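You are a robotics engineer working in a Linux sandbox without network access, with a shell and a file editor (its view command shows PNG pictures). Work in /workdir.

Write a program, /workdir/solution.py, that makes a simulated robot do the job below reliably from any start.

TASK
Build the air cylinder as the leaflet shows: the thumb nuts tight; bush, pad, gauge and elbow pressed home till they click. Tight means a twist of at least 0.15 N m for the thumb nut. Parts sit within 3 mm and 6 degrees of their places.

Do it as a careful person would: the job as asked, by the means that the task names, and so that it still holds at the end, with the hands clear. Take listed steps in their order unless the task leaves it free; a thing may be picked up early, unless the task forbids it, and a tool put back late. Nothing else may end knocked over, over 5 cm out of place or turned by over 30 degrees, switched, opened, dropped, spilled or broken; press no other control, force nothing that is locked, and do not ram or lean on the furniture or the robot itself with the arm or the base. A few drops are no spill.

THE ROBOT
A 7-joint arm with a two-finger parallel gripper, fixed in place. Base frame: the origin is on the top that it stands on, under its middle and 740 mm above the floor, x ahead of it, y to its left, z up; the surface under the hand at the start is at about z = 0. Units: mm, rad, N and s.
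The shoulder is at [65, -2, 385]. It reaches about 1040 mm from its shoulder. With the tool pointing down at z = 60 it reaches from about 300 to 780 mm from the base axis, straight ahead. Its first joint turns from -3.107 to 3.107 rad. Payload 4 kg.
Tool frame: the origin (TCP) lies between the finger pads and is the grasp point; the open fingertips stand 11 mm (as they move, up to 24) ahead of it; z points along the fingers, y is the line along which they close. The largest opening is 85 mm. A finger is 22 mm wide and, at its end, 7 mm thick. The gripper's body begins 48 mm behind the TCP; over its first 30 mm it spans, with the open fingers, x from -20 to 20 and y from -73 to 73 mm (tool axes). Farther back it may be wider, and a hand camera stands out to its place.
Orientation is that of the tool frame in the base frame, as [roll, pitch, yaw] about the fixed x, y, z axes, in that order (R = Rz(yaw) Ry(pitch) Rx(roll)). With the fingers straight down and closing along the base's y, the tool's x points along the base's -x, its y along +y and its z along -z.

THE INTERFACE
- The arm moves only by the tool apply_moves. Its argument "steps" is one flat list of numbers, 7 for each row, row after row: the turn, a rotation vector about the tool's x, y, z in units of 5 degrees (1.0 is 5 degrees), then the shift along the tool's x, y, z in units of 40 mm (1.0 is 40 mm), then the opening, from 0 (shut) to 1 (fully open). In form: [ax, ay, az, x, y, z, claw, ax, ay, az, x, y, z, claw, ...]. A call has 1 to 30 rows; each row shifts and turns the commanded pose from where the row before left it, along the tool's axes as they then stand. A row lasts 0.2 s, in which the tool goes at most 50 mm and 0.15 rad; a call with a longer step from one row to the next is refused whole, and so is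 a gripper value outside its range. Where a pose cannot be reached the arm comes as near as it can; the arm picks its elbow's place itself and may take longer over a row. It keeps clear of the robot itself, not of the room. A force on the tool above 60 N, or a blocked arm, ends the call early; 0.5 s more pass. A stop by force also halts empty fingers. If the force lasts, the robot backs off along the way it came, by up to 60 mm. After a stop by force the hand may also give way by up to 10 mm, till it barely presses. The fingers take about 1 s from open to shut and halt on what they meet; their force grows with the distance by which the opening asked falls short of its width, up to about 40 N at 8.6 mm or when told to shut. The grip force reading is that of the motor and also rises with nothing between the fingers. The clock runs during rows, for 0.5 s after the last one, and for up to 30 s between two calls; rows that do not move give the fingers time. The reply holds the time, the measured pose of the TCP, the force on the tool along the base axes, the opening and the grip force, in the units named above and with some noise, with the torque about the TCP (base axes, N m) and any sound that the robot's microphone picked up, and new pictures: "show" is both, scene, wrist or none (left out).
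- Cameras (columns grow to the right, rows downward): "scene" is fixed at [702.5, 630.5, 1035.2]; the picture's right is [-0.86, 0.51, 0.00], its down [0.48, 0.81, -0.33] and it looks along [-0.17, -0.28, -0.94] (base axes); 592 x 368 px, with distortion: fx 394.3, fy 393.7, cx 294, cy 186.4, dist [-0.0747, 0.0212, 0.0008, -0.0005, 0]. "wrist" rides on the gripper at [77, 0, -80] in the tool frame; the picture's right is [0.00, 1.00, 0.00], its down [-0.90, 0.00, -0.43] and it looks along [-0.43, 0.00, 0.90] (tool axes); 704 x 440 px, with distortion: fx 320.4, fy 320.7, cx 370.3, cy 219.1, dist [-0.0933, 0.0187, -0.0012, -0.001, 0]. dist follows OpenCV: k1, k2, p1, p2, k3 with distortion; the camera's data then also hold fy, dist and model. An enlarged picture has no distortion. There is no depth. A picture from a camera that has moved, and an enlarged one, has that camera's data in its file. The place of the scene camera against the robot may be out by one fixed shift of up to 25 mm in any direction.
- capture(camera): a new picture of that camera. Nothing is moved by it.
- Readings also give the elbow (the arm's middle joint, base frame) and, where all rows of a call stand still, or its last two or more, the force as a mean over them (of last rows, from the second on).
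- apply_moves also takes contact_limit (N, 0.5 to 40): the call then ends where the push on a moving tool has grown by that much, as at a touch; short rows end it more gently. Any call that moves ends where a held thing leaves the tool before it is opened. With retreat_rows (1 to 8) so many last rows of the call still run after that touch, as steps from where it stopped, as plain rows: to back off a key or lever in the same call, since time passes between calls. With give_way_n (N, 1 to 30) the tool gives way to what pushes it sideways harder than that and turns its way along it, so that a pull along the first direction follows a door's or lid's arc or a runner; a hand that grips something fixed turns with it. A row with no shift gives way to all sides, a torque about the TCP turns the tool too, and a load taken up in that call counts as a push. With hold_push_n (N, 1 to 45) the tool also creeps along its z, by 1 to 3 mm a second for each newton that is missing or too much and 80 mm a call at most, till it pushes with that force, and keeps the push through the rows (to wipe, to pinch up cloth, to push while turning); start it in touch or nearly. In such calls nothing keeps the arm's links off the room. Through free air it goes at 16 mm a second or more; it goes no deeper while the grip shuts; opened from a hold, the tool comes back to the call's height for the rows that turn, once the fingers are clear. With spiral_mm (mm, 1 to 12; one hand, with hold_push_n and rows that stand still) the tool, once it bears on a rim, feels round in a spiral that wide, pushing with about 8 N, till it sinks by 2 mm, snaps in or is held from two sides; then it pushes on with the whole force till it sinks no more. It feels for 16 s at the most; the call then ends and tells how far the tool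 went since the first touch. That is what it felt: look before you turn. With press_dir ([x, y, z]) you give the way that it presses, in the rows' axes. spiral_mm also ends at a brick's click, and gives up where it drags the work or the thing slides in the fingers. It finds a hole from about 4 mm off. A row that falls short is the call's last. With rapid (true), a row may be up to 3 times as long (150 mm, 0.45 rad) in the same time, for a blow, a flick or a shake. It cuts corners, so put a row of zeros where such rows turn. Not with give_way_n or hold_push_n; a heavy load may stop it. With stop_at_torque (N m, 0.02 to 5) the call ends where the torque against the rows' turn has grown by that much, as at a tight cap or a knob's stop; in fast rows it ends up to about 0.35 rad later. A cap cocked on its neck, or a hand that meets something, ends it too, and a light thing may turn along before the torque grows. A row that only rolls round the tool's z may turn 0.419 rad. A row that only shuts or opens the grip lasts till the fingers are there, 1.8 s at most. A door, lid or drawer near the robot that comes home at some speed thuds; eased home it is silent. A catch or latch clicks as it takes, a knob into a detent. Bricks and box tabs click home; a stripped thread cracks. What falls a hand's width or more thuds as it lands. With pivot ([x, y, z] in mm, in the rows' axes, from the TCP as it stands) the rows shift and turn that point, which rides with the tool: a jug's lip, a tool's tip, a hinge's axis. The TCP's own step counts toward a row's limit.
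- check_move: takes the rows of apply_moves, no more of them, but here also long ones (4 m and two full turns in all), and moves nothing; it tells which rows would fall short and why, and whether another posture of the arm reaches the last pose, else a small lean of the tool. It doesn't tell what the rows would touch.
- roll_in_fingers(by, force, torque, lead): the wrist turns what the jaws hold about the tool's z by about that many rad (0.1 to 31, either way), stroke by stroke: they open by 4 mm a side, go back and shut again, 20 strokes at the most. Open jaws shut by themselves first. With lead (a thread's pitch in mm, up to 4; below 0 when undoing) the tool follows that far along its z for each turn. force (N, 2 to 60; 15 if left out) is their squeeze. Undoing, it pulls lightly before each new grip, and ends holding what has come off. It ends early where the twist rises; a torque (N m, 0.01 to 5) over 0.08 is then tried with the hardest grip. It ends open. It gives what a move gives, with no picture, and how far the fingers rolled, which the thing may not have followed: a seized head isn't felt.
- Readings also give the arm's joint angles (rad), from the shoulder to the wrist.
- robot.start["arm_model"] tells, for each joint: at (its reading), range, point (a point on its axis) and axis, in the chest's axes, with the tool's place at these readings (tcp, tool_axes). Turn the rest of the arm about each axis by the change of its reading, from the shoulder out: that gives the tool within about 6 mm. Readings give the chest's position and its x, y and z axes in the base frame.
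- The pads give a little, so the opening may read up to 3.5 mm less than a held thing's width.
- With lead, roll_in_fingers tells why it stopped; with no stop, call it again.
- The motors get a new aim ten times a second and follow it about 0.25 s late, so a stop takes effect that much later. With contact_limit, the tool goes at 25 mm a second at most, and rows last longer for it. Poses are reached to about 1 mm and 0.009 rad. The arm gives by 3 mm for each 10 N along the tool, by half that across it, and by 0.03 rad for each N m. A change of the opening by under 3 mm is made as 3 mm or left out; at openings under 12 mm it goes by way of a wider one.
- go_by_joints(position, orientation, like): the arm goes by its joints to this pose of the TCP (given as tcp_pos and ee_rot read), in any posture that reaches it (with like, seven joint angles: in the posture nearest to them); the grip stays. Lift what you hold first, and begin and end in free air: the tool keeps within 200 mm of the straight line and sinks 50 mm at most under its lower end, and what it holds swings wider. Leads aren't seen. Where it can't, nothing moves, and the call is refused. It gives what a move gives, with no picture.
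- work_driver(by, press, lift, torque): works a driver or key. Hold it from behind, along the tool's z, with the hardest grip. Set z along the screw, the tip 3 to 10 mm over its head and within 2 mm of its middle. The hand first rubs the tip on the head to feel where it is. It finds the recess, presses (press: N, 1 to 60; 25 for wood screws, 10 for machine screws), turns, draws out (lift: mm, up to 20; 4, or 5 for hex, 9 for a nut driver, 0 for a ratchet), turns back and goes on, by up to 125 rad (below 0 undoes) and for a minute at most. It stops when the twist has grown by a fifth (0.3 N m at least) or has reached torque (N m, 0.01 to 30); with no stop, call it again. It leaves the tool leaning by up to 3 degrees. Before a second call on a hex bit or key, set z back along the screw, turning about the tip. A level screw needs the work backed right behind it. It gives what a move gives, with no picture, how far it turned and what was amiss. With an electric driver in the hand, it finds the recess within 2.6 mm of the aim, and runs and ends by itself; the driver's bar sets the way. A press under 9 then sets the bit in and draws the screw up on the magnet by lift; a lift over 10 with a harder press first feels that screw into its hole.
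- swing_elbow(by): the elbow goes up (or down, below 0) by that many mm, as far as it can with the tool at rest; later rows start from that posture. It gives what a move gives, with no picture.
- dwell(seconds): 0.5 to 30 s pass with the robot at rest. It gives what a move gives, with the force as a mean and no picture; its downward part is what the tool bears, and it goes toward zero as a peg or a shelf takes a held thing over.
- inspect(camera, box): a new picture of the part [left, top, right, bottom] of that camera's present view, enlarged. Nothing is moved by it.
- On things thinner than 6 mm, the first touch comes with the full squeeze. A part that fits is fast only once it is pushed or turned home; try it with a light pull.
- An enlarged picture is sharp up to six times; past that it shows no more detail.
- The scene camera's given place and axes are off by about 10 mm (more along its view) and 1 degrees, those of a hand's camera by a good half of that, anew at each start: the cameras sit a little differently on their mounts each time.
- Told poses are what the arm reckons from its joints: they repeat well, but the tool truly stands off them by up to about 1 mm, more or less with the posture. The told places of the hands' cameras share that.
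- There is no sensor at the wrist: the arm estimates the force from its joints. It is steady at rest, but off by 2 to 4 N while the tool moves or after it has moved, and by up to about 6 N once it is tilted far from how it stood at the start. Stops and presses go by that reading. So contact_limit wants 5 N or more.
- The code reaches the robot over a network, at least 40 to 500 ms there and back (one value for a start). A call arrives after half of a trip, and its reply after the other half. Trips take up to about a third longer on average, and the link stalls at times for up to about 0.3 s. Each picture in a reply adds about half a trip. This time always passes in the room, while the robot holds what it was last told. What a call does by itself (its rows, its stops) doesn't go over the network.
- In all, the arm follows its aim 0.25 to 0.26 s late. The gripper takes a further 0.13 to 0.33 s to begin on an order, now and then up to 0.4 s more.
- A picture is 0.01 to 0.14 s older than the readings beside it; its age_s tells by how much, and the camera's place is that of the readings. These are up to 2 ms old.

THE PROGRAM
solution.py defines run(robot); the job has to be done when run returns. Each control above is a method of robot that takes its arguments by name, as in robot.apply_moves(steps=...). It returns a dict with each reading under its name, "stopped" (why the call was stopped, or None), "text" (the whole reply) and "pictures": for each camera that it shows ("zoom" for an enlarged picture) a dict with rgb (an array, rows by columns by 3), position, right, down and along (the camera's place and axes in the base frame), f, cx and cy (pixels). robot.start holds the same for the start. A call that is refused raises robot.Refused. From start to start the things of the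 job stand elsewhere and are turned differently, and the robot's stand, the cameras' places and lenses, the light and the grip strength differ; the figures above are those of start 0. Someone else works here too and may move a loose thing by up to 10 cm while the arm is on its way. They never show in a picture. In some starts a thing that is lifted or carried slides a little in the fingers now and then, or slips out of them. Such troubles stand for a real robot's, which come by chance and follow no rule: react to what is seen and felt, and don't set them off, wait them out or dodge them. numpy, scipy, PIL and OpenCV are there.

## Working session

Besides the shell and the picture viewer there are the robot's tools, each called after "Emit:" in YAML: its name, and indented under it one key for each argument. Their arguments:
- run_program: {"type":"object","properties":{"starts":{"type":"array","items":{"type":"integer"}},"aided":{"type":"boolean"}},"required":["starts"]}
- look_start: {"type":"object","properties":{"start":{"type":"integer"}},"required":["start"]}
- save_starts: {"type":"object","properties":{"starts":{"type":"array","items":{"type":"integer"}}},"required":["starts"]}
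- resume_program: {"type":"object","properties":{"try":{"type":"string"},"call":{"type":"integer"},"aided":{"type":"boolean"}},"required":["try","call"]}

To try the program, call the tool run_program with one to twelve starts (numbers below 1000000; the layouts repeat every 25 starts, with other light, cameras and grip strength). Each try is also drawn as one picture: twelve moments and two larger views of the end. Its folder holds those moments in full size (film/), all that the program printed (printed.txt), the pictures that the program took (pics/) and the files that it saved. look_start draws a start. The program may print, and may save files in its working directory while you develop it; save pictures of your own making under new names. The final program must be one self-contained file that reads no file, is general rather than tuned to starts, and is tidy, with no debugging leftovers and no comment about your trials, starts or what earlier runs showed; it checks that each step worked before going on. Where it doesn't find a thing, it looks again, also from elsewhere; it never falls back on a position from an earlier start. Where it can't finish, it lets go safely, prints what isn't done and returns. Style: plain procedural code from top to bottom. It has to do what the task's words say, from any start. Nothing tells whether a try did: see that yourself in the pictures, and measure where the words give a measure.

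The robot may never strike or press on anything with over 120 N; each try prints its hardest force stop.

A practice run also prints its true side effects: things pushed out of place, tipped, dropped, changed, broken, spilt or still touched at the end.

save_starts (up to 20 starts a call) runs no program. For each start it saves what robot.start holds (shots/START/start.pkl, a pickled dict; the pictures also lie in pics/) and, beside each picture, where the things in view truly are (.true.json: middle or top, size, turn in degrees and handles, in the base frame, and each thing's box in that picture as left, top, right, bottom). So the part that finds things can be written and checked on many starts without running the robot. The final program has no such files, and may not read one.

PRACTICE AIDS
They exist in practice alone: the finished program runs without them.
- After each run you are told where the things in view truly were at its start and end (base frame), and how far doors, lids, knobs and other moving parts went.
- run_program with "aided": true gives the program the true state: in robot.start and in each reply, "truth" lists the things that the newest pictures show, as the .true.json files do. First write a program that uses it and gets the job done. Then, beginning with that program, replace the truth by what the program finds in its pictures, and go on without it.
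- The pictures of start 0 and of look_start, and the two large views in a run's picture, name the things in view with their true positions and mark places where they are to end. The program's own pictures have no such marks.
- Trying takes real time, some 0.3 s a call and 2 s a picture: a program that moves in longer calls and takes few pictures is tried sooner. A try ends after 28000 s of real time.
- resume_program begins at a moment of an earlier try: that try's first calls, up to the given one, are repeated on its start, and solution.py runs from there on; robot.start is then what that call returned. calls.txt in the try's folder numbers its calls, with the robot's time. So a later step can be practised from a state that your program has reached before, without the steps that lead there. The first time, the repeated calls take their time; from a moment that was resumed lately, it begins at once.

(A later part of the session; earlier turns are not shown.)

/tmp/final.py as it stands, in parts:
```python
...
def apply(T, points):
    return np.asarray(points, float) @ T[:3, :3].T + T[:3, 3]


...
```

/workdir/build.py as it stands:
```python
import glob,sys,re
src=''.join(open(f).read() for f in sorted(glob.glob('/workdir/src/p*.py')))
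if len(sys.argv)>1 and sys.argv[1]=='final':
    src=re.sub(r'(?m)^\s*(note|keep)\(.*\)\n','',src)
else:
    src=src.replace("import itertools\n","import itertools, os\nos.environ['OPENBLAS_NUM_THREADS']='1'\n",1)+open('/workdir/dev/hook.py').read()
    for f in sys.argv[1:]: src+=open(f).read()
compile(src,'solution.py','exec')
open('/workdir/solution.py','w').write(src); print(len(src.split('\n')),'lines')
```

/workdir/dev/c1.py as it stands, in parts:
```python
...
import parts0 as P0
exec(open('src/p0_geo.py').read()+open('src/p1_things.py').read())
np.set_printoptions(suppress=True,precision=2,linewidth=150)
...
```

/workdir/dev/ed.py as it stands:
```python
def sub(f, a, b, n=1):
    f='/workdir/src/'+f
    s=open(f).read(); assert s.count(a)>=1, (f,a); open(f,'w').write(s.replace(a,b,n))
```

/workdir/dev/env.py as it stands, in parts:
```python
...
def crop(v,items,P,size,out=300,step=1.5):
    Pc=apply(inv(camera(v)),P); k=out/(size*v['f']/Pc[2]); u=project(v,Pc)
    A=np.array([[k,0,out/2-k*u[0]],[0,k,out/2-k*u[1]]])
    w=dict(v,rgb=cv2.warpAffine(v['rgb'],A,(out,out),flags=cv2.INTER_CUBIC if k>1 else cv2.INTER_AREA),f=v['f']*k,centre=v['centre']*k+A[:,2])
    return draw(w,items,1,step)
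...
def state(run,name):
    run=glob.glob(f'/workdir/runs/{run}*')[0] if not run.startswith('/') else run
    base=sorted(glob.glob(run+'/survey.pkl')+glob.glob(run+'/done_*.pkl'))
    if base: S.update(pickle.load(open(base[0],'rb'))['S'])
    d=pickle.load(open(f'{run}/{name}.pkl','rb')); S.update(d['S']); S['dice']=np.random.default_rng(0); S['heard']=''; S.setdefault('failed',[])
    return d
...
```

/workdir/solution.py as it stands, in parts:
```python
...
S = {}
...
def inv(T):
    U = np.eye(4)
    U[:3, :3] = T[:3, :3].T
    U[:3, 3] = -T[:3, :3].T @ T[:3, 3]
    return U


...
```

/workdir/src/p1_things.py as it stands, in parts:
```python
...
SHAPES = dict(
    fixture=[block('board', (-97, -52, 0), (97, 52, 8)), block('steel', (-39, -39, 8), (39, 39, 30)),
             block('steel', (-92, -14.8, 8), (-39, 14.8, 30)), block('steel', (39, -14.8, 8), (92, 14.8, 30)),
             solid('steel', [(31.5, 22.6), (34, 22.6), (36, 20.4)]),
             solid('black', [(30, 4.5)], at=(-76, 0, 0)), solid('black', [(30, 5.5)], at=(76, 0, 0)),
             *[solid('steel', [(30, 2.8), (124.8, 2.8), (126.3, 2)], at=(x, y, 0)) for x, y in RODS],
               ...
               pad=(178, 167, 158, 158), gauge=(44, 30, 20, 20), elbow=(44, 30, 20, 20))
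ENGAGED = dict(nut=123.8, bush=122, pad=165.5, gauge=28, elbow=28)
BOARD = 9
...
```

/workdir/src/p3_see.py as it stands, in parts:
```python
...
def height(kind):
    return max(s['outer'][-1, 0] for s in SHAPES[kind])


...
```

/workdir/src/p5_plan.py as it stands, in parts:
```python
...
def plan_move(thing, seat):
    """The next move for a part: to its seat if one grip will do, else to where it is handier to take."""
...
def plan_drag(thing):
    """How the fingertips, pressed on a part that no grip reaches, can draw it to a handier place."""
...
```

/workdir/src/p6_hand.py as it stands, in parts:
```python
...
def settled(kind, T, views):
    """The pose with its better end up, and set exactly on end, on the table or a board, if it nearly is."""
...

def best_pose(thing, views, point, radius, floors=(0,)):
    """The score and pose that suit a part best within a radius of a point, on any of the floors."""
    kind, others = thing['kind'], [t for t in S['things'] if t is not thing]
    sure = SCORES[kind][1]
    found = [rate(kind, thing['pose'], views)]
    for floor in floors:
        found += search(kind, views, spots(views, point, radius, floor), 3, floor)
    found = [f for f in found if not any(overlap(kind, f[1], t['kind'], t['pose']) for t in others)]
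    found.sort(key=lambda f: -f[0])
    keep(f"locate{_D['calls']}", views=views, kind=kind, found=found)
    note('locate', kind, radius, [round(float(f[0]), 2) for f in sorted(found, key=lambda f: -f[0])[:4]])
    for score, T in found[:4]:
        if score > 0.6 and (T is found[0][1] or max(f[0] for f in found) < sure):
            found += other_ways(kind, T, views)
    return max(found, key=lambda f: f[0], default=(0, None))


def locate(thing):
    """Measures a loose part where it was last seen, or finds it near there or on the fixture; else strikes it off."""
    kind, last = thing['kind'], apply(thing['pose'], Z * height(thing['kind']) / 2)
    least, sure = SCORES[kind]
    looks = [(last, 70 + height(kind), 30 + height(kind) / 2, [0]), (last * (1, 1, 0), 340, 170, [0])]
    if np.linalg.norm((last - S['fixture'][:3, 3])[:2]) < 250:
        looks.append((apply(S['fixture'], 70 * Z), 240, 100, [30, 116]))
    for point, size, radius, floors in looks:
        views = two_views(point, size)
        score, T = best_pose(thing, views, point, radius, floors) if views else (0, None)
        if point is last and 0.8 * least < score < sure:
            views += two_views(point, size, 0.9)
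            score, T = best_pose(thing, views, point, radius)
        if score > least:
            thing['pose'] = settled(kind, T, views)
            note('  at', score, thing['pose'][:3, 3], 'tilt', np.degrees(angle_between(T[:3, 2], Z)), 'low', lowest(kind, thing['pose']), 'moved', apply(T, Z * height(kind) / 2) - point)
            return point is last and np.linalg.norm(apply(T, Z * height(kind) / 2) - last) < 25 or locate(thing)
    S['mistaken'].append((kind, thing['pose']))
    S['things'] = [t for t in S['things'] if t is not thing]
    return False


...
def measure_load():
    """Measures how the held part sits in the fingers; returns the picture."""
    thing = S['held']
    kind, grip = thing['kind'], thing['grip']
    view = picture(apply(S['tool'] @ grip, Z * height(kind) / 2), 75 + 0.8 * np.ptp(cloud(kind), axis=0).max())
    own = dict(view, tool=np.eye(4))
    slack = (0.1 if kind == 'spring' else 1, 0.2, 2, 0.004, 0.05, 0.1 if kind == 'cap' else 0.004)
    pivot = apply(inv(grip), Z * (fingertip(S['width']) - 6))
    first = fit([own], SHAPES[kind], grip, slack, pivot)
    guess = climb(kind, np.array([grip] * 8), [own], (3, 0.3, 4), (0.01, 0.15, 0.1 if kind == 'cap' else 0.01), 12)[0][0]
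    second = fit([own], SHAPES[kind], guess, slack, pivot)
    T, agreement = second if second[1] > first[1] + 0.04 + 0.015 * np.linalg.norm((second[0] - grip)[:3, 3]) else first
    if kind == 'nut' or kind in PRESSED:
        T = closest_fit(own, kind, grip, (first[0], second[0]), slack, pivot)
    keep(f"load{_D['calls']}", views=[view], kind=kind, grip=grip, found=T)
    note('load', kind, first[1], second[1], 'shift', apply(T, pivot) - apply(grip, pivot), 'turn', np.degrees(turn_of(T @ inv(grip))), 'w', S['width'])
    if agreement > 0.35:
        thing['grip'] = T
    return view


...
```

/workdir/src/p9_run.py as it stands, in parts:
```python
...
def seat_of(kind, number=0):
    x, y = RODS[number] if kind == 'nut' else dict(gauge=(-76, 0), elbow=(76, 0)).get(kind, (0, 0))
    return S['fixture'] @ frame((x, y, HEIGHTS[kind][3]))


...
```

```bash
cd /workdir && cat > /tmp/e.py <<'EOF'
exec(open('/workdir/dev/ed.py').read())
sub('p1_things.py','gauge=28, elbow=28','gauge=24.5, elbow=24.5')
sub('p6_hand.py','''    own = dict(view, tool=np.eye(4))
''','''    own = dict(view, tool=np.eye(4), width=max(0, S['width'] - 3 * (kind == 'elbow')))
''')
sub('p6_hand.py','''    looks = [(last, 70 + height(kind), 30 + height(kind) / 2, [0]), (last * (1, 1, 0), 340, 170, [0])]
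    if np.linalg.norm((last - S['fixture'][:3, 3])[:2]) < 250:
''','''    away = np.linalg.norm((last - S['fixture'][:3, 3])[:2])
    looks = [(last, 70 + height(kind), 30 + height(kind) / 2, [0, 30] if away < 100 else [0]), (last * (1, 1, 0), 340, 170, [0])]
    if away < 250:
''')
sub('p6_hand.py','''            score, T = best_pose(thing, views, point, radius)
''','''            score, T = best_pose(thing, views, point, radius, floors)
''')
sub('p6_hand.py','def best_pose(thing, views, point, radius, floors=(0,)):','def best_pose(thing, views, point, radius, floors):')
EOF
python3 /tmp/e.py; sed -n '/^def spots/,/^def take_stock/p' src/p4_find.py; cat > dev/k4.py <<'EOF'
exec(open('/workdir/dev/env.py').read())
def keep(*a,**k): pass
def note(*a): print(*a)
_D=dict(calls=0)
d=state('041_start302','locate866'); views=d['views']
thing=[t for t in S['things'] if t['kind']=='elbow'][0]
last=apply(thing['pose'],Z*18.5)
for floors in ([0],[0,30]):
    sc,T=best_pose(thing,views,last,48.5,floors); print(floors,sc,None if T is None else (inv(S['fixture'])@T)[:3,2:].T)
cv2.imwrite('/tmp/p.png',np.hstack([crop(v,[(SHAPES['elbow'],T)],last,90,400) for v in views]))
thing['pose']=settled('elbow',T,views)
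t0=time.time(); m=plan_move(thing,seat_of('elbow')); print(m and (m['to'],m['cost'],m['width']),time.time()-t0)
if not m: print(plan_drag(thing))
EOF
python3 dev/k4.py
```

```text
def spots(views, centre, radius, floor=0):
    """Places where something stands out from the table and the boards, and by how much each paint does there."""
    plan, found = floor_plan(centre, radius), []
    for level in (6, 16, 26):
        points = plan.reshape(-1, 3) + (floor + level) * Z
        odds, count = paint_odds(points, views)
        odds = (odds * count / (count + 0.4)).reshape(-1, *plan.shape[:2]).astype(np.float32)
        odds = np.array([cv2.blur(o, (2, 2)) - cv2.blur(o.clip(0), (25, 25)) for o in odds]).reshape(len(NAMES), -1)
        k = odds[2:].max(0) > 0.1
        for s in moved([*LEAFLET, *SHAPES['fixture'][1:4]], S['fixture']):
            k &= ~inside(s, apply(inv(s['pose']), points), -4)
        found.append(np.c_[points[k], odds.T[k]])
    return np.vstack(found)


def rest_poses(kind, count, floor):
    """Random ways in which the thing may stand or lie, on a floor or on a board."""
    dice = S['dice']
    yaw, tilt, roll = dice.uniform(0, (2 * PI, PI, 2 * PI), (count, 3)).T
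    usual = dice.random(count) < 0.75
    tilt[usual], roll[usual] = np.radians(dice.choice(RESTS[kind], usual.sum())), dice.choice([0, PI], usual.sum())
    poses = np.tile(np.eye(4), (count, 1, 1))
    poses[:, :3, :3] = turns(np.outer(yaw, Z)) @ turns(np.outer(tilt, Y)) @ turns(np.outer(roll, Z))
    poses[:, 2, 3] = (floor or dice.choice([0, 0, BOARD], count)) - (poses[:, 2, :3] @ cloud(kind)[::3].T).min(1)
    return poses


def guesses(kind, views, places, effort, floor):
    """The best of many random poses that put a painted piece of the part where that paint was seen."""
    points, _, owner = skin(SHAPES[kind][:3 if kind == 'piston' else None], 3)
    paints = np.array([NAMES.index(s['colour']) for s in SHAPES[kind]])[owner]
    best, count = [], effort * (1200 if kind == 'piston' else 400)
    for paint in np.unique(paints):
        odds, surface = places[:, 3 + paint], points[paints == paint]
        free = odds > 0.1
        for _ in range((30 // len(np.unique(paints)) + 5) * min(effort, 2)):
            if not free.any():
                break
            peak = places[np.flatnonzero(free)[odds[free].argmax()], :3]
            near = free & (np.linalg.norm(places[:, :2] - peak[:2], axis=1) < 25)
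            free &= ~near
            poses = rest_poses(kind, count, floor)
            anchors = S['dice'].choice(places[near, :3], count, p=odds[near] ** 2 / (odds[near] ** 2).sum())
            pieces = S['dice'].choice(surface, (count, 8)) @ poses[:, :3, :3].transpose(0, 2, 1)
            level = abs(pieces[..., 2] + poses[:, 2, 3:] - anchors[:, 2:]).argmin(1)
            poses[:, :2, 3] = (anchors - pieces[np.arange(count), level])[:, :2]
            best += list(poses[np.argsort(-merit(kind, poses, facing(views, peak)[:3]))[:6 * effort]])
    return np.array(best).reshape(-1, 4, 4)


def search(kind, views, places, effort=1, floor=0):
    """Likely poses of a part among the places, best first, each with a score."""
    poses, found = guesses(kind, views, places, effort, floor), []
    if not len(poses):
        return []
    axes = [0, 1, 2] if kind == 'elbow' else [2]
    poses, _ = climb(kind, poses[np.argsort(-merit(kind, poses, views))[:100]], views, (4, 4, 2), [0.25] * 3, 5, 16)
    for T, value in zip(*climb(kind, poses[:30], views, (2, 2, 2), [0.25] * 3, 10, 20)):
        twin = any(overlap(kind, T, kind, U) and (inv(T) @ U).diagonal()[axes].min() > 0.9 for _, U in found)
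        if value > 0.3 and -4 < lowest(kind, T) - floor < 14 and not twin and len(found) < 12:
            found.append(rate(kind, T, views))
    return sorted(found, key=lambda f: -f[0])


def other_ways(kind, T, views):
    """The likeliest ways in which a part that was seen at about the pose T may rest there, each with a score."""
    body, found = cloud(kind), []
    centre, floors = apply(T, body.mean(0)), (0, BOARD) if lowest(kind, T) < 14 else (lowest(kind, T),)
    rolls = dict(elbow=np.arange(12) * PI / 6, cap=[0, PI / 4]).get(kind, [0])
    for tilt in np.radians(sorted(set(RESTS[kind]))):
        poses = [spin(Z, yaw) @ spin(Y, tilt) @ spin(Z, roll) for yaw in np.arange(24) * PI / 12 for roll in rolls]
        poses = np.array([placed(R, (centre - apply(R, body.mean(0))) * (1, 1, 0) + (floor - lowest(kind, R)) * Z)
                          for R in poses for floor in floors])
        poses, _ = climb(kind, poses[np.argsort(-merit(kind, poses, views))[:48]], views, (2, 2, 2), (0.04, 0.04, 0.12), 6, 16)
        found += [rate(kind, U, views) for U in poses[:2]]
    return found


def rate(kind, T, views):
    """Refines a part's pose and scores it; a part that is really there scores over 1.

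    From above, the head of an upturned part passes for an upright one, so a pose with the stem up is favoured."""
    views = facing(views, apply(T, middle(kind)))
    T, agreement = fit(views, SHAPES[kind], T, (2, 2, 2, 0.1, 0.1, 0.1), middle(kind))
    bias = 0.2 * (kind in ('nut', 'bush', 'pad') and T[2, 2] < -0.95) - 0.1 * max(0, -2 - lowest(kind, T))
    return merit(kind, T[None], views)[0] + agreement * (1 if len(views) > 1 else 0.4) + bias, T


def facing(views, point):
    """The pictures that show a point."""
    return [v for v in views if coarse(v)['code'][pixels(coarse(v), apply(inv(camera(v)), point))] != UNSEEN]


def overlap(kind, T, other, U):
    """Whether two things would take up the same room."""
    if np.linalg.norm(apply(T, middle(kind)) - apply(U, middle(other))) > 130:
        return False
    return any(np.any([inside(dict(s, bore=None), apply(inv(B @ s['pose']) @ A, cloud(a)), -0.5)
                       for s in SHAPES[b]], 0).mean() > 0.2 for a, A, b, B in ((kind, T, other, U), (other, U, kind, T)))


def take_stock(views, radius=540):
locate elbow 48.5 [0.0]
[0] 0.0003658796971042766 [[-0.04 -0.06  1.  ]
 [78.69  1.21 25.29]]
locate elbow 48.5 [1.05, 0.4, 0.0]
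[0, 30] 1.0551356421783566 [[-0.98 -0.2  -0.08]
 [72.92  3.56 40.84]]
('bench', np.float64(6.158117749052397), np.float64(10.0)) 9.017666816711426
```

```bash
cd /workdir && cat > /tmp/e.py <<'EOF'
exec(open('/workdir/dev/ed.py').read())
sub('p6_hand.py','''else [0]), (last * (1, 1, 0), 340, 170, [0])]''','''else [0]),
             (last * (1, 1, 0), 340, 170, [0])]''')
EOF
python3 /tmp/e.py; python3 build.py; awk 'length>127' src/*.py | grep -v "note(\|keep(" | head; grep -n "best_pose(" src/*.py
```

```text
2131 lines
src/p6_hand.py:31:def best_pose(thing, views, point, radius, floors):
src/p6_hand.py:59:        score, T = best_pose(thing, views, point, radius, floors) if views else (0, None)
src/p6_hand.py:62:            score, T = best_pose(thing, views, point, radius, floors)
```

Emit:
run_program:
  starts: [312,313,314,315,316,317,318,319,320,321,322,323]

```text
start 312: the program ran to its end; ended at 1800 s after 897 calls; force stops 0; side effects: none; picture: runs/042_start312/film.png
truly, at the start (base frame, mm): clear barrel middle [285.0, 251.0, 44.0], turned 75.0 degrees; piston middle [469.0, 188.0, 66.0], turned -151.0 degrees; stop tube middle [176.0, 381.0, 19.0], turned -76.0 degrees; bumper ring middle [543.0, 434.0, 5.0], turned -35.0 degrees; return spring middle [239.0, 380.0, 31.0], turned 78.0 degrees; front cap middle [733.0, 73.0, 17.0], turned -75.0 degrees; thumb nut middle [564.0, 327.0, 19.0], turned 132.0 degrees; thumb nut middle [582.0, 121.0, 11.0], turned -174.0 degrees; thumb nut middle [642.0, 280.0, 11.0], turned 10.0 degrees; thumb nut middle [606.0, 402.0, 11.0], turned 152.0 degrees; guide bush middle [473.0, 385.0, 13.0], turned 172.0 degrees; rod pad middle [601.0, 231.0, 18.0], turned 131.0 degrees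; small gauge middle [873.0, 284.0, 17.0], turned -57.0 degrees; port elbow middle [781.0, 295.0, 18.0], turned -154.0 degrees; piston board middle [263.0, 285.0, 14.0], turned 13.0 degrees; air cylinder leaflet middle [512.0, 573.0, 133.0], turned 1.0 degrees
truly, at the end (base frame, mm): clear barrel middle [520.0, 277.0, 65.0], turned 30.0 degrees; piston middle [521.0, 277.0, 102.0], turned -147.0 degrees; front cap middle [521.0, 277.0, 111.0], turned -90.0 degrees; thumb nut middle [489.0, 246.0, 126.0], turned 56.0 degrees; thumb nut middle [489.0, 308.0, 126.0], turned 132.0 degrees; thumb nut middle [551.0, 308.0, 126.0], turned -8.0 degrees; thumb nut middle [551.0, 246.0, 126.0], turned 93.0 degrees; guide bush middle [521.0, 277.0, 125.0], turned 171.0 degrees; rod pad middle [521.0, 277.0, 168.0], turned -139.0 degrees; small gauge middle [444.0, 277.0, 37.0], turned -118.0 degrees; port elbow middle [596.0, 272.0, 39.0], turned 0.0 degrees; nut board middle [742.0, 287.0, 11.0], turned 0.0 degrees; air cylinder leaflet middle [512.0, 573.0, 133.0], turned 1.0 degrees; piston board middle [263.0, 285.0, 14.0], turned 13.0 degrees
Trying again: the elbow slipped out of the fingers.
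The air cylinder is built.

start 313: the program ran to its end; ended at 1886 s after 922 calls; force stops 0; side effects: none; picture: runs/042_start313/film.png
truly, at the start (base frame, mm): clear barrel middle [65.0, -256.0, 35.0], turned 12.0 degrees; piston middle [465.0, -154.0, 66.0], turned -105.0 degrees; stop tube middle [376.0, -407.0, 10.0], turned -166.0 degrees; bumper ring middle [424.0, -375.0, 5.0], turned -2.0 degrees; return spring middle [156.0, -470.0, 22.0], turned 35.0 degrees; front cap middle [339.0, -605.0, 26.0], turned -32.0 degrees; thumb nut middle [179.0, -555.0, 11.0], turned -67.0 degrees; thumb nut middle [269.0, -826.0, 11.0], turned -170.0 degrees; thumb nut middle [382.0, -473.0, 11.0], turned -82.0 degrees; thumb nut middle [126.0, -719.0, 11.0], turned -166.0 degrees; guide bush middle [167.0, -411.0, 13.0], turned -87.0 degrees; rod pad middle [147.0, -819.0, 10.0], turned 77.0 degrees; small gauge middle [401.0, -744.0, 26.0], turned 38.0 degrees; port elbow middle [242.0, -409.0, 17.0], turned -115.0 degrees
truly, at the end (base frame, mm): clear barrel middle [277.0, -470.0, 65.0], turned 12.0 degrees; piston middle [278.0, -471.0, 102.0], turned -148.0 degrees; front cap middle [278.0, -471.0, 111.0], turned 0.0 degrees; thumb nut middle [308.0, -501.0, 126.0], turned -78.0 degrees; thumb nut middle [308.0, -439.0, 126.0], turned 112.0 degrees; thumb nut middle [246.0, -439.0, 126.0], turned -155.0 degrees; thumb nut middle [246.0, -501.0, 126.0], turned 148.0 degrees; guide bush middle [278.0, -471.0, 125.0], turned -102.0 degrees; rod pad middle [278.0, -471.0, 168.0], turned 138.0 degrees; small gauge middle [277.0, -394.0, 37.0], turned 9.0 degrees; port elbow middle [272.0, -546.0, 39.0], turned -89.0 degrees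; nut board middle [287.0, -692.0, 11.0], turned -90.0 degrees; air cylinder leaflet middle [576.0, -449.0, 133.0], turned -92.0 degrees; piston board middle [287.0, -248.0, 14.0], turned -90.0 degrees
The air cylinder is built.

start 314: the program ran to its end; ended at 2083 s after 1020 calls; force stops 0; side effects: none; picture: runs/042_start314/film.png
truly, at the start (base frame, mm): clear barrel middle [387.0, -59.0, 44.0], turned -127.0 degrees; piston middle [457.0, 173.0, 14.0], turned 19.0 degrees; stop tube middle [573.0, 21.0, 10.0], turned 76.0 degrees; bumper ring middle [518.0, -69.0, 10.0], turned -170.0 degrees; return spring middle [370.0, -233.0, 22.0], turned 138.0 degrees; front cap middle [747.0, -254.0, 26.0], turned 64.0 degrees; thumb nut middle [579.0, -322.0, 11.0], turned -16.0 degrees; thumb nut middle [691.0, -146.0, 11.0], turned 42.0 degrees; thumb nut middle [612.0, -28.0, 11.0], turned -80.0 degrees; thumb nut middle [621.0, -96.0, 11.0], turned 118.0 degrees; guide bush middle [490.0, -214.0, 13.0], turned 3.0 degrees; rod pad middle [418.0, -320.0, 10.0], turned 156.0 degrees; small gauge middle [848.0, -314.0, 17.0], turned 146.0 degrees; port elbow middle [654.0, -67.0, 9.0], turned -88.0 degrees; piston board middle [347.0, -32.0, 14.0], turned -35.0 degrees; air cylinder leaflet middle [798.0, 44.0, 133.0], turned -45.0 degrees
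truly, at the end (base frame, mm): clear barrel middle [564.0, -172.0, 65.0], turned -156.0 degrees; piston middle [564.0, -172.0, 102.0], turned -96.0 degrees; front cap middle [564.0, -172.0, 111.0], turned 45.0 degrees; thumb nut middle [564.0, -216.0, 126.0], turned -26.0 degrees; thumb nut middle [520.0, -172.0, 126.0], turned 9.0 degrees; thumb nut middle [607.0, -172.0, 126.0], turned -91.0 degrees; thumb nut middle [564.0, -128.0, 126.0], turned 3.0 degrees; guide bush middle [564.0, -172.0, 125.0], turned 62.0 degrees; rod pad middle [564.0, -172.0, 168.0], turned -176.0 degrees; small gauge middle [510.0, -118.0, 37.0], turned 117.0 degrees; port elbow middle [613.0, -229.0, 39.0], turned -45.0 degrees; nut board middle [714.0, -378.0, 11.0], turned -51.0 degrees; air cylinder leaflet middle [798.0, 44.0, 133.0], turned -45.0 degrees; piston board middle [347.0, -32.0, 14.0], turned -35.0 degrees
The air cylinder is built.

start 315: the program ran to its end; ended at 1949 s after 998 calls; force stops 0; side effects: none; picture: runs/042_start315/film.png
truly, at the start (base frame, mm): clear barrel middle [820.0, -40.0, 35.0], turned 69.0 degrees; piston middle [573.0, 42.0, 66.0], turned 19.0 degrees; stop tube middle [639.0, 0.0, 10.0], turned -2.0 degrees; bumper ring middle [462.0, 290.0, 5.0], turned -56.0 degrees; return spring middle [698.0, 104.0, 31.0], turned 156.0 degrees; front cap middle [446.0, 64.0, 17.0], turned -180.0 degrees; thumb nut middle [399.0, 272.0, 11.0], turned -179.0 degrees; thumb nut middle [604.0, 334.0, 11.0], turned 171.0 degrees; thumb nut middle [620.0, 264.0, 11.0], turned 86.0 degrees; thumb nut middle [424.0, 182.0, 11.0], turned 36.0 degrees; guide bush middle [690.0, 335.0, 13.0], turned 65.0 degrees; rod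 pad middle [388.0, 405.0, 10.0], turned -125.0 degrees; small gauge middle [526.0, 110.0, 17.0], turned -15.0 degrees; port elbow middle [215.0, -1.0, 17.0], turned 69.0 degrees; air cylinder leaflet middle [530.0, -133.0, 133.0], turned 180.0 degrees
truly, at the end (base frame, mm): front cap middle [531.0, 172.0, 111.0], turned 180.0 degrees; thumb nut middle [499.0, 204.0, 126.0], turned 76.0 degrees; thumb nut middle [561.0, 142.0, 126.0], turned 100.0 degrees; thumb nut middle [499.0, 142.0, 126.0], turned 40.0 degrees; thumb nut middle [561.0, 204.0, 126.0], turned -143.0 degrees; guide bush middle [531.0, 172.0, 125.0], turned 34.0 degrees; rod pad middle [531.0, 172.0, 168.0], turned -154.0 degrees; small gauge middle [606.0, 173.0, 37.0], turned 77.0 degrees; port elbow middle [454.0, 178.0, 39.0], turned -179.0 degrees; nut board middle [305.0, 101.0, 11.0], turned 180.0 degrees; air cylinder leaflet middle [530.0, -133.0, 133.0], turned 180.0 degrees; piston board middle [785.0, 164.0, 14.0], turned 180.0 degrees
The air cylinder is built.

start 316: the program ran to its end; ended at 1864 s after 916 calls; force stops 0; side effects: none; picture: runs/042_start316/film.png
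truly, at the start (base frame, mm): clear barrel middle [83.0, 281.0, 40.0], turned 92.0 degrees; piston middle [313.0, 51.0, 66.0], turned 42.0 degrees; stop tube middle [242.0, 448.0, 10.0], turned -129.0 degrees; bumper ring middle [324.0, 421.0, 5.0], turned -31.0 degrees; return spring middle [391.0, 136.0, 22.0], turned 130.0 degrees; front cap middle [400.0, 409.0, 17.0], turned 90.0 degrees; thumb nut middle [489.0, 443.0, 11.0], turned -125.0 degrees; thumb nut middle [592.0, 229.0, 20.0], turned -11.0 degrees; thumb nut middle [533.0, 178.0, 11.0], turned -47.0 degrees; thumb nut middle [656.0, 455.0, 11.0], turned -65.0 degrees; guide bush middle [479.0, 308.0, 21.0], turned 5.0 degrees; rod pad middle [769.0, 215.0, 10.0], turned 174.0 degrees; small gauge middle [762.0, 403.0, 17.0], turned -143.0 degrees; port elbow middle [599.0, 286.0, 18.0], turned -19.0 degrees; piston board middle [198.0, 287.0, 14.0], turned 0.0 degrees; solenoid coil middle [-9.0, 379.0, 22.0], turned 0.0 degrees
truly, at the end (base frame, mm): clear barrel middle [421.0, 277.0, 65.0], turned 138.0 degrees; piston middle [421.0, 278.0, 102.0], turned 79.0 degrees; front cap middle [421.0, 277.0, 111.0], turned 90.0 degrees; thumb nut middle [451.0, 246.0, 126.0], turned -118.0 degrees; thumb nut middle [451.0, 308.0, 126.0], turned 3.0 degrees; thumb nut middle [389.0, 246.0, 126.0], turned -46.0 degrees; thumb nut middle [389.0, 308.0, 126.0], turned 125.0 degrees; guide bush middle [421.0, 277.0, 125.0], turned 180.0 degrees; rod pad middle [421.0, 278.0, 168.0], turned -155.0 degrees; small gauge middle [344.0, 277.0, 37.0], turned -172.0 degrees; port elbow middle [496.0, 271.0, 39.0], turned 1.0 degrees; nut board middle [642.0, 287.0, 11.0], turned 0.0 degrees; air cylinder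 leaflet middle [441.0, 597.0, 133.0], turned 0.0 degrees; piston board middle [198.0, 287.0, 14.0], turned 0.0 degrees
The air cylinder is built.

start 317: the program ran to its end; ended at 2112 s after 1040 calls; force stops 0; side effects: none; picture: runs/042_start317/film.png
truly, at the start (base frame, mm): clear barrel middle [306.0, 210.0, 41.0], turned -50.0 degrees; piston middle [136.0, 476.0, 66.0], turned -47.0 degrees; stop tube middle [513.0, 151.0, 10.0], turned 68.0 degrees; bumper ring middle [474.0, 244.0, 13.0], turned -29.0 degrees; return spring middle [84.0, 379.0, 22.0], turned 163.0 degrees; front cap middle [524.0, 357.0, 18.0], turned -5.0 degrees; thumb nut middle [495.0, 434.0, 11.0], turned -11.0 degrees; thumb nut middle [425.0, 367.0, 11.0], turned 112.0 degrees; thumb nut middle [385.0, 225.0, 19.0], turned 62.0 degrees; thumb nut middle [689.0, 430.0, 11.0], turned -111.0 degrees; guide bush middle [277.0, 354.0, 22.0], turned -15.0 degrees; rod pad middle [441.0, 162.0, 10.0], turned 164.0 degrees; small gauge middle [683.0, 375.0, 26.0], turned -64.0 degrees; port elbow middle [748.0, 391.0, 9.0], turned 9.0 degrees; piston board middle [198.0, 287.0, 14.0], turned 0.0 degrees; air cylinder leaflet middle [416.0, 585.0, 133.0], turned 1.0 degrees
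truly, at the end (base frame, mm): clear barrel middle [421.0, 277.0, 65.0], turned -48.0 degrees; piston middle [421.0, 277.0, 102.0], turned -65.0 degrees; front cap middle [421.0, 277.0, 111.0], turned 0.0 degrees; thumb nut middle [451.0, 246.0, 126.0], turned -9.0 degrees; thumb nut middle [451.0, 308.0, 126.0], turned 56.0 degrees; thumb nut middle [389.0, 246.0, 126.0], turned -77.0 degrees; thumb nut middle [389.0, 308.0, 126.0], turned 173.0 degrees; guide bush middle [421.0, 277.0, 125.0], turned -15.0 degrees; rod pad middle [421.0, 277.0, 168.0], turned 164.0 degrees; small gauge middle [344.0, 277.0, 37.0], turned -34.0 degrees; port elbow middle [496.0, 271.0, 39.0], turned -1.0 degrees; nut board middle [671.0, 258.0, 11.0], turned -11.0 degrees; air cylinder leaflet middle [416.0, 585.0, 133.0], turned 1.0 degrees; piston board middle [198.0, 287.0, 14.0], turned 0.0 degrees
Trying again: the piston was not brought into its seat.
Trying again: the piston slipped out of the fingers.
Trying again: the spring slipped out of the fingers.
The air cylinder is built.

start 318: the program ran to its end; ended at 2412 s after 1012 calls; force stops 0; side effects: none; picture: runs/042_start318/film.png
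truly, at the start (base frame, mm): clear barrel middle [375.0, 391.0, 40.0], turned -82.0 degrees; piston middle [306.0, 81.0, 66.0], turned 172.0 degrees; stop tube middle [570.0, 409.0, 10.0], turned 0.0 degrees; bumper ring middle [499.0, 284.0, 10.0], turned 22.0 degrees; return spring middle [547.0, 46.0, 22.0], turned 113.0 degrees; front cap middle [665.0, 351.0, 17.0], turned -24.0 degrees; thumb nut middle [751.0, 48.0, 11.0], turned 123.0 degrees; thumb nut middle [538.0, 109.0, 11.0], turned -18.0 degrees; thumb nut middle [699.0, 68.0, 11.0], turned 79.0 degrees; thumb nut middle [566.0, 341.0, 11.0], turned 21.0 degrees; guide bush middle [479.0, 358.0, 13.0], turned 111.0 degrees; rod pad middle [774.0, 275.0, 19.0], turned -99.0 degrees; small gauge middle [833.0, 56.0, 17.0], turned -64.0 degrees; port elbow middle [866.0, 397.0, 9.0], turned 22.0 degrees
truly, at the end (base frame, mm): clear barrel middle [570.0, 227.0, 65.0], turned 140.0 degrees; piston middle [571.0, 227.0, 102.0], turned -172.0 degrees; front cap middle [571.0, 227.0, 111.0], turned 0.0 degrees; thumb nut middle [539.0, 258.0, 126.0], turned 82.0 degrees; thumb nut middle [601.0, 258.0, 126.0], turned -32.0 degrees; thumb nut middle [601.0, 196.0, 126.0], turned 41.0 degrees; thumb nut middle [539.0, 196.0, 126.0], turned -62.0 degrees; guide bush middle [571.0, 228.0, 125.0], turned 96.0 degrees; rod pad middle [571.0, 227.0, 168.0], turned -98.0 degrees; small gauge middle [494.0, 227.0, 37.0], turned -94.0 degrees; port elbow middle [646.0, 221.0, 39.0], turned 1.0 degrees; nut board middle [828.0, 258.0, 11.0], turned -4.0 degrees; air cylinder leaflet middle [553.0, 536.0, 133.0], turned 0.0 degrees; piston board middle [318.0, 250.0, 14.0], turned -1.0 degrees
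Trying again: the elbow slipped out of the fingers.
The air cylinder is built.

start 319: the program ran to its end; ended at 586 s after 247 calls; force stops 0; side effects: none; picture: runs/042_start319/film.png
truly, at the start (base frame, mm): clear barrel middle [348.0, 91.0, 44.0], turned 85.0 degrees; piston middle [482.0, 306.0, 66.0], turned -65.0 degrees; stop tube middle [315.0, 478.0, 10.0], turned -147.0 degrees; bumper ring middle [583.0, 317.0, 5.0], turned 12.0 degrees; return spring middle [554.0, 61.0, 22.0], turned 95.0 degrees; front cap middle [697.0, 275.0, 26.0], turned -76.0 degrees; thumb nut middle [881.0, 66.0, 11.0], turned 79.0 degrees; thumb nut middle [564.0, 116.0, 11.0], turned -134.0 degrees; thumb nut middle [476.0, 101.0, 11.0], turned -173.0 degrees; thumb nut middle [821.0, 354.0, 20.0], turned -136.0 degrees; guide bush middle [656.0, 182.0, 21.0], turned -129.0 degrees; rod pad middle [596.0, 371.0, 10.0], turned 131.0 degrees; small gauge middle [713.0, 105.0, 17.0], turned -70.0 degrees; port elbow middle [508.0, 198.0, 17.0], turned 33.0 degrees; piston board middle [319.0, 190.0, 14.0], turned 11.0 degrees
truly, at the end (base frame, mm): clear barrel middle [570.0, 227.0, 65.0], turned 71.0 degrees; piston middle [570.0, 228.0, 102.0], turned -78.0 degrees; bumper ring middle [583.0, 317.0, 5.0], turned 12.0 degrees; return spring middle [554.0, 61.0, 22.0], turned 95.0 degrees; front cap middle [697.0, 275.0, 26.0], turned -76.0 degrees; thumb nut middle [881.0, 66.0, 11.0], turned 79.0 degrees; thumb nut middle [564.0, 116.0, 11.0], turned -134.0 degrees; thumb nut middle [476.0, 101.0, 11.0], turned -173.0 degrees; thumb nut middle [821.0, 354.0, 20.0], turned -136.0 degrees; guide bush middle [656.0, 182.0,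 21.0], turned -129.0 degrees; rod pad middle [596.0, 371.0, 10.0], turned 131.0 degrees; small gauge middle [713.0, 105.0, 17.0], turned -70.0 degrees; port elbow middle [508.0, 198.0, 17.0], turned 33.0 degrees; air cylinder leaflet middle [570.0, 532.0, 133.0], turned 0.0 degrees; nut board middle [792.0, 237.0, 11.0], turned 0.0 degrees
Stopped: no tube was found within reach.
Not done: tube, ring, spring, cap, nut, nut, nut, nut, bush, pad, gauge, elbow, tightening the thumb nuts.

start 320: the program ran to its end; ended at 1947 s after 941 calls; force stops 0; side effects: none; picture: runs/042_start320/film.png
truly, at the start (base frame, mm): clear barrel middle [243.0, 279.0, 44.0], turned 52.0 degrees; piston middle [414.0, 430.0, 66.0], turned -118.0 degrees; stop tube middle [385.0, 101.0, 19.0], turned -96.0 degrees; bumper ring middle [605.0, 374.0, 5.0], turned 122.0 degrees; return spring middle [201.0, 388.0, 22.0], turned -123.0 degrees; front cap middle [749.0, 288.0, 27.0], turned 64.0 degrees; thumb nut middle [610.0, 163.0, 11.0], turned -17.0 degrees; thumb nut middle [557.0, 161.0, 11.0], turned -77.0 degrees; thumb nut middle [499.0, 165.0, 11.0], turned -133.0 degrees; thumb nut middle [807.0, 459.0, 11.0], turned -16.0 degrees; guide bush middle [222.0, 458.0, 13.0], turned -101.0 degrees; rod pad middle [508.0, 415.0, 10.0], turned -44.0 degrees; small gauge middle [616.0, 439.0, 17.0], turned 83.0 degrees; port elbow middle [659.0, 111.0, 9.0], turned 60.0 degrees
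truly, at the end (base frame, mm): clear barrel middle [520.0, 276.0, 65.0], turned -11.0 degrees; piston middle [521.0, 276.0, 102.0], turned 3.0 degrees; front cap middle [520.0, 277.0, 111.0], turned 90.0 degrees; thumb nut middle [551.0, 246.0, 126.0], turned 145.0 degrees; thumb nut middle [551.0, 308.0, 126.0], turned -97.0 degrees; thumb nut middle [489.0, 246.0, 126.0], turned -83.0 degrees; thumb nut middle [489.0, 308.0, 126.0], turned -112.0 degrees; guide bush middle [520.0, 277.0, 125.0], turned -173.0 degrees; rod pad middle [521.0, 276.0, 168.0], turned -27.0 degrees; small gauge middle [444.0, 277.0, 37.0], turned -22.0 degrees; port elbow middle [596.0, 271.0, 39.0], turned -1.0 degrees; nut board middle [742.0, 287.0, 11.0], turned 0.0 degrees; air cylinder leaflet middle [551.0, 590.0, 133.0], turned 1.0 degrees; piston board middle [317.0, 203.0, 14.0], turned 19.0 degrees
Trying again: the nut slipped out of the fingers.
The air cylinder is built.

start 321: the program ran to its end; ended at 2373 s after 1098 calls; force stops 0; side effects: none; picture: runs/042_start321/film.png
truly, at the start (base frame, mm): clear barrel middle [316.0, -204.0, 35.0], turned 104.0 degrees; piston middle [591.0, 3.0, 17.0], turned 150.0 degrees; stop tube middle [581.0, -234.0, 18.0], turned -36.0 degrees; bumper ring middle [352.0, -57.0, 14.0], turned 40.0 degrees; return spring middle [615.0, -17.0, 22.0], turned 81.0 degrees; front cap middle [442.0, -260.0, 17.0], turned -3.0 degrees; thumb nut middle [684.0, -87.0, 11.0], turned 76.0 degrees; thumb nut middle [667.0, -38.0, 11.0], turned 17.0 degrees; thumb nut middle [577.0, -412.0, 11.0], turned -1.0 degrees; thumb nut middle [941.0, -178.0, 11.0], turned -98.0 degrees; guide bush middle [373.0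, 145.0, 13.0], turned 37.0 degrees; rod pad middle [760.0, -333.0, 19.0], turned -40.0 degrees; small gauge middle [718.0, -174.0, 17.0], turned 36.0 degrees; port elbow middle [625.0, -454.0, 18.0], turned 99.0 degrees; piston board middle [414.0, -8.0, 14.0], turned -45.0 degrees; solenoid coil middle [332.0, 204.0, 22.0], turned -45.0 degrees
truly, at the end (base frame, mm): clear barrel middle [564.0, -172.0, 65.0], turned 105.0 degrees; piston middle [564.0, -172.0, 102.0], turned 112.0 degrees; front cap middle [564.0, -172.0, 111.0], turned 45.0 degrees; thumb nut middle [520.0, -172.0, 126.0], turned 139.0 degrees; thumb nut middle [564.0, -216.0, 126.0], turned 168.0 degrees; thumb nut middle [607.0, -172.0, 126.0], turned -15.0 degrees; thumb nut middle [564.0, -128.0, 126.0], turned 19.0 degrees; guide bush middle [565.0, -172.0, 125.0], turned -38.0 degrees; rod pad middle [564.0, -172.0, 168.0], turned -9.0 degrees; small gauge middle [510.0, -118.0, 37.0], turned -115.0 degrees; port elbow middle [614.0, -229.0, 39.0], turned -44.0 degrees; nut board middle [728.0, -322.0, 11.0], turned -45.0 degrees; air cylinder leaflet middle [789.0, 31.0, 133.0], turned -45.0 degrees; piston board middle [414.0, -8.0, 14.0], turned -45.0 degrees
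Trying again: the nut slipped out of the fingers.
The air cylinder is built.

start 322: the program ran to its end; ended at 2551 s after 1168 calls; force stops 0; side effects: none; picture: runs/042_start322/film.png
truly, at the start (base frame, mm): clear barrel middle [665.0, 152.0, 40.0], turned -109.0 degrees; piston middle [794.0, 73.0, 66.0], turned -111.0 degrees; stop tube middle [847.0, 210.0, 19.0], turned 166.0 degrees; bumper ring middle [580.0, 462.0, 5.0], turned 22.0 degrees; return spring middle [464.0, 145.0, 22.0], turned 169.0 degrees; front cap middle [369.0, 223.0, 26.0], turned 179.0 degrees; thumb nut middle [446.0, 472.0, 11.0], turned -142.0 degrees; thumb nut middle [516.0, 392.0, 11.0], turned -131.0 degrees; thumb nut middle [279.0, 94.0, 11.0], turned 178.0 degrees; thumb nut middle [441.0, 318.0, 19.0], turned -89.0 degrees; guide bush middle [577.0, 391.0, 13.0], turned -138.0 degrees; rod pad middle [286.0, 400.0, 19.0], turned -89.0 degrees; small gauge middle [165.0, 286.0, 17.0], turned -166.0 degrees; port elbow middle [165.0, 189.0, 19.0], turned 147.0 degrees; nut board middle [317.0, 278.0, 11.0], turned 179.0 degrees
truly, at the end (base frame, mm): clear barrel middle [530.0, 273.0, 65.0], turned -115.0 degrees; front cap middle [530.0, 273.0, 111.0], turned 180.0 degrees; thumb nut middle [499.0, 304.0, 126.0], turned 144.0 degrees; thumb nut middle [499.0, 242.0, 126.0], turned -177.0 degrees; thumb nut middle [561.0, 242.0, 126.0], turned 59.0 degrees; thumb nut middle [561.0, 304.0, 126.0], turned 158.0 degrees; guide bush middle [530.0, 274.0, 125.0], turned -167.0 degrees; rod pad middle [530.0, 273.0, 168.0], turned -117.0 degrees; small gauge middle [606.0, 273.0, 37.0], turned -35.0 degrees; port elbow middle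 [454.0, 278.0, 39.0], turned 179.0 degrees; nut board middle [317.0, 278.0, 11.0], turned 179.0 degrees; air cylinder leaflet middle [528.0, -26.0, 133.0], turned 176.0 degrees; piston board middle [770.0, 276.0, 14.0], turned 178.0 degrees
Trying again: the barrel slipped out of the fingers.
Trying again: the gauge slipped out of the fingers.
The air cylinder is built.

start 323: the program ran to its end; ended at 2059 s after 964 calls; force stops 0; side effects: none; picture: runs/042_start323/film.png
truly, at the start (base frame, mm): clear barrel middle [347.0, 98.0, 35.0], turned 125.0 degrees; piston middle [368.0, 410.0, 66.0], turned -37.0 degrees; stop tube middle [378.0, 305.0, 18.0], turned -43.0 degrees; bumper ring middle [449.0, 378.0, 5.0], turned 12.0 degrees; return spring middle [555.0, 358.0, 22.0], turned 79.0 degrees; front cap middle [716.0, 226.0, 27.0], turned -124.0 degrees; thumb nut middle [542.0, 424.0, 11.0], turned -30.0 degrees; thumb nut middle [436.0, 124.0, 11.0], turned -81.0 degrees; thumb nut middle [619.0, 457.0, 11.0], turned -65.0 degrees; thumb nut middle [529.0, 168.0, 11.0], turned -27.0 degrees; guide bush middle [558.0, 236.0, 21.0], turned 10.0 degrees; rod pad middle [783.0, 50.0, 10.0], turned -32.0 degrees; small gauge middle [810.0, 324.0, 17.0], turned 67.0 degrees; port elbow middle [807.0, 219.0, 9.0], turned -114.0 degrees
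truly, at the end (base frame, mm): clear barrel middle [471.0, 277.0, 65.0], turned -158.0 degrees; piston middle [471.0, 277.0, 102.0], turned -22.0 degrees; front cap middle [471.0, 277.0, 111.0], turned -90.0 degrees; thumb nut middle [501.0, 246.0, 126.0], turned 11.0 degrees; thumb nut middle [501.0, 308.0, 126.0], turned -114.0 degrees; thumb nut middle [439.0, 308.0, 126.0], turned 70.0 degrees; thumb nut middle [439.0, 246.0, 126.0], turned -10.0 degrees; guide bush middle [471.0, 277.0, 125.0], turned 70.0 degrees; rod pad middle [471.0, 277.0, 168.0], turned -4.0 degrees; small gauge middle [394.0, 277.0, 37.0], turned 37.0 degrees; port elbow middle [546.0, 271.0, 39.0], turned 0.0 degrees; nut board middle [692.0, 287.0, 11.0], turned 0.0 degrees; air cylinder leaflet middle [478.0, 588.0, 133.0], turned -1.0 degrees; piston board middle [248.0, 287.0, 14.0], turned 0.0 degrees
The air cylinder is built.
```

```bash
cd /workdir; grep -v "no route" runs/042_start319/log.txt | cut -c1-150 | grep -v "room \|stock \(nut\|bush\|pad\|gauge\|cap\|spring\|ring\|elbow\)" | head -60; ls runs/042_start319/*.pkl | xargs -n1 basename | tr '\n' ' '
```

```text
[3 6s] fixture [567.8 227.7  10.2] 0.74
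[3 6s] white 99.42 146.25
[5 13s]   < go_by_joints None q [ 0.2  0.4 -0.   1.4  0.   1.3 -0. ] F [ 0.3 -0.4  0.8] | 
[7 15s] view [574.1 229.1   7.6] 0.71
[9 19s] view [568.3 227.3   7.6] 0.79
[12 26s] view [570.1 232.    6.7] 0.67
[14 32s] view [569.4 228.1   0.4] 0.68
[17 41s] view [569.7 227.5   0.8] 0.66
[20 48s] view [570.7 227.3   2.1] 0.69
[20 48s] ports 0.69 0.30
[52 107s] stock barrel 0.95 [350.6  96.4  34.5] 1.17
[57 149s] locate barrel 65.00 [1.04, 0.87, 0.61]
[57 149s]   at 1.04 [347.3  90.8   9. ] tilt 1.27 low 9.00 moved [-3.4 -5.5 -2.4]
[57 149s] plan seat 1.44 54 [15, 15] 61.39
[59 156s] pick barrel agree 0.71 merit 0.57 shift [-0.6 -0.5  0.8] open 68
[62 162s] gripped 54.10 of 54 off [-0.  -0.5 -0.3] 35.50
[66 169s] load barrel 0.44 0.58 shift [-2.7  1.7  2.7] turn [-0.7  0.7 -1.4] w 54.10
[70 174s] load barrel 0.72 0.72 shift [ 1.7  0.6 -2.9] turn [-0.2 -0.3  0. ] w 54.10
[71 176s] lined [-0.3 -0.1  0.1] F [ 0.9 -1.   0.4]
[72 178s] lowered to 34.52 of 30 off [ 0.8 -0.8] F [-0.3 -0.5  1.3]
[77 182s] load barrel 0.71 0.71 shift [ 0.  -0.  -0.1] turn [-0.  -0.4  0. ] w 54.10
[80 186s] lined [-0.4  0.4  0.2] F [-0.8 -1.8  0.3]
[81 188s] lowered to 30.38 of 30 off [-0.4 -2.6] F [-1.6 -3.6  4.9]
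[88 200s] check barrel 2 1.28 [ 0.6 -0.1  0.7] [ 0.6 -0.4 -1.8]
[131 280s] stock piston 0.98 [480.7 306.2  26.4] 2.12
[135 314s] locate piston 95.50 [1.54, 1.47]
[135 314s]   at 1.57 [481.8 306.4   0. ] tilt 0.36 low -0.00 moved [-0.6  0.6 -1.1]
[135 314s] plan seat 1.25 12 [0, 0] -158.14
[137 319s] pick piston agree 0.63 merit 0.82 shift [-0.1 -1.1 -0.1] open 26
[140 324s] gripped 12.00 of 12 off [ 0.1  0.1 -0.1] 35.90
[144 331s] load piston 0.55 0.59 shift [ 1.1  0.4 -1.4] turn [-0.5 -0.9 -0. ] w 12.00
[146 333s] load piston 0.53 0.63 shift [-3.2  1.6  1.3] turn [1.1 2.3 0.5] w 12.00
[148 336s] lined [0.4 0.  0.1] F [-1.3 -2.1 -1.7]
[149 340s] lowered to 36.17 of 36 off [ 0.4 -0.6] F [-0.8 -1.2  2. ]
[156 352s] check piston 2 1.17 [1.2 0.3 0.3] [-0.1 -0.6 -2.1]
[234 557s]   < go_by_joints None q [0.2 0.4 0.  1.4 0.  1.3 0. ] F [-1.5 -0.7 -0.7] | 
[247 585s] Traceback (most recent call last):
  File "solution.py", line 2076, in run
    fit_part(kind, seat_of(kind, ORDER.count(kind) - left.count(kind)))
    ~~~~~~~~^^^^^^^^^^^^^^^^^^^^^^^^^^^^^^^^^^^^^^^^^^^^^^^^^^^^^^^^^^^
  File "solution.py", line 2019, in fit_part
    thing, move = next_move(kind, seat)
                  ~~~~~~~~~^^^^^^^^^^^^
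  File "solution.py", line 1990, in next_move
    raise LookupError(f'no {kind} was found within reach')
LookupError: no tube was found within reach

[247 585s] end real 782.63 cpu 138.33
check_barrel88.pkl check_piston156.pkl done_barrel88.pkl done_piston156.pkl in_barrel84.pkl in_piston152.pkl load144.pkl load146.pkl load66.pkl load70.pkl load77.pkl locate135.pkl locate57.pkl survey.pkl 
```

```bash
cd /workdir && sed -n '/^def take_stock/,$p' src/p4_find.py; sed -n '/^def survey/,/^def floor_plan/p' src/p4_find.py
```

```text
def take_stock(views, radius=540):
    """Finds all the parts that are still loose, and maps what else stands on the table."""
    places = spots(views, apply(S['fixture'], -200 * Y), radius)
    S['things'] = [t for t in S['things'] if t['fitted']]
    wanted, offers = list(ORDER), []
    for thing in S['things'][1:]:
        wanted.remove(thing['kind'])
    for kind in dict.fromkeys(wanted):
        found = search(kind, views, places)
        if sum(score > 1.3 for score, _ in found) < wanted.count(kind):
            found += search(kind, views, places, 3)
        offers += [(score, kind, T) for score, T in found if not any(
            other == kind and overlap(kind, T, kind, U) for other, U in S['mistaken'])]
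    for score, kind, T in sorted(offers, key=lambda offer: -offer[0]):
        if score > 0.8 and kind in wanted and not any(overlap(kind, T, t['kind'], t['pose']) for t in S['things']):
            S['things'].append(dict(kind=kind, pose=T, fitted=False))
            wanted.remove(kind)
            note('stock', kind, score, apply(T, middle(kind)), np.degrees(angle_between(T[:3, 2], Z)))
    map_clutter(views)


def ground_classes(view):
    """Each pixel as table (0), wooden top (1), board (2), something else (3), something pale (4) or of no account (5)."""
    small = coarse(view)
    table, wood, board, steel = (S['odds'][NAMES.index(name)][small['code']] for name in ('table', 'wood', 'board', 'steel'))
    grey = (small['code'] // 64 % 64).astype(np.uint8)
    bright = grey > 1.25 * cv2.medianBlur(grey, 31) + 1
    tests = [small['code'] == UNSEEN, (steel > -0.5) | bright, table > -0.7, board > -0.9, wood > 1]
    classes = np.select(tests, [5, 4, 0, 2, 1], 3).astype(np.uint8)
    known = [s for t in S['things'] for s in moved(SHAPES[t['kind']], t['pose'])] + STAND
    for s in known:
        if len(s['outer']) > 1:
            P = apply(inv(camera(view)) @ s['pose'], skin([dict(s, pose=np.eye(4))], 1 + np.ptp(bounds(s)) / 12)[0])
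            if P[:, 2].min() > 30:
                hull = cv2.convexHull(project(small, P).astype(np.int32))
                cv2.polylines(cv2.fillConvexPoly(classes, hull, 5), [hull], True, 5, 9)
    return classes


def map_clutter(views):
    """Notes points on the boards and on whatever no picture sees past, and the places where the table is bare."""
    plan, classes = floor_plan(apply(S['fixture'], -200 * Y), 540), [ground_classes(view) for view in views]

    def votes(points):
        seen = [c[pixels(coarse(v), apply(inv(camera(v)), points))] for v, c in zip(views, classes)]
        return [(np.array(seen) == number).sum(0) for number in range(5)]

    def tidy(mask, operation, size):
        return cv2.morphologyEx(mask.astype(np.uint8), operation, np.ones((size, size))) > 0

    table, wood, *others = votes(plan + BOARD * Z)
    bare = tidy(table >= wood + sum(others), cv2.MORPH_CLOSE, 3) & tidy(table > 0, cv2.MORPH_CLOSE, 15)
    heights = np.uint16(BOARD) * tidy(tidy(sum(others) > 4 * (table + wood), cv2.MORPH_OPEN, 5), cv2.MORPH_CLOSE, 7)
    standing, levels = np.ones(heights.shape, bool), [*range(14, 50, 4), *range(50, 290, 8)]
    for level in levels:
        table, wood, board, other, pale = votes(plan + level * Z)
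        standing &= other + pale >= np.maximum(2 * (table + wood + board) + (2 if level <= 50 else 0), 5 * (table + wood))
        if level == 50:
            by_wall = apply(inv(S['fixture']), plan)[..., 1] > 150
            standing = tidy(tidy(standing & by_wall & (pale > other), cv2.MORPH_OPEN, 3), cv2.MORPH_CLOSE, 31)
        heights[standing] = level
    sunk = cv2.erode(heights, np.ones((3, 3)))
    S['clutter'] = np.vstack([plan[(heights == z) | (heights > z) & (sunk < z)] + z * Z for z in [BOARD, *levels]])
    S['bare'] = plan[tidy(bare, cv2.MORPH_ERODE, 21) & (apply(inv(S['fixture']), plan)[..., 1] > FRONT_EDGE + 140)]


def survey(skew=0.0):
    """Pictures of the work area, each patch of it from two sides; with a skew, from other sides and up to the wall."""
    T, views = S['fixture'], []
    patches = [(x, y) for y, xs in ((-190, (-390, -130, 130, 390)), (110, (390, 130, -130, -390))) for x in xs]
    patches += [(-380, 300), (380, 300)] if skew else []
    for (x, y), side in itertools.product(patches, (0, 1)):
        point = apply(T, (x, y, 0))
        wish = T[:3, :3] @ (Z + 0.4 * spin(Z, skew + (-0.5, -2.6)[side])[:3, 0])
        if np.linalg.norm(point) > 140 and look_from(point, wish, 470):
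            views.append(picture(point, 340))
    return views


def paint_odds(points, views):
    """For each paint, its mean odds at the points over the pictures; and how many pictures show each point."""
    total, count = np.zeros((len(NAMES), len(points)), np.float32), np.zeros(len(points))
    for view in views:
        code = coarse(view)['code'][pixels(coarse(view), apply(inv(camera(view)), points))]
        k = np.flatnonzero(code != UNSEEN)
        total[:, k] += S['odds'][:, code[k]]
        count[k] += 1
    return total / count.clip(1), count


def floor_plan(centre, radius):
```

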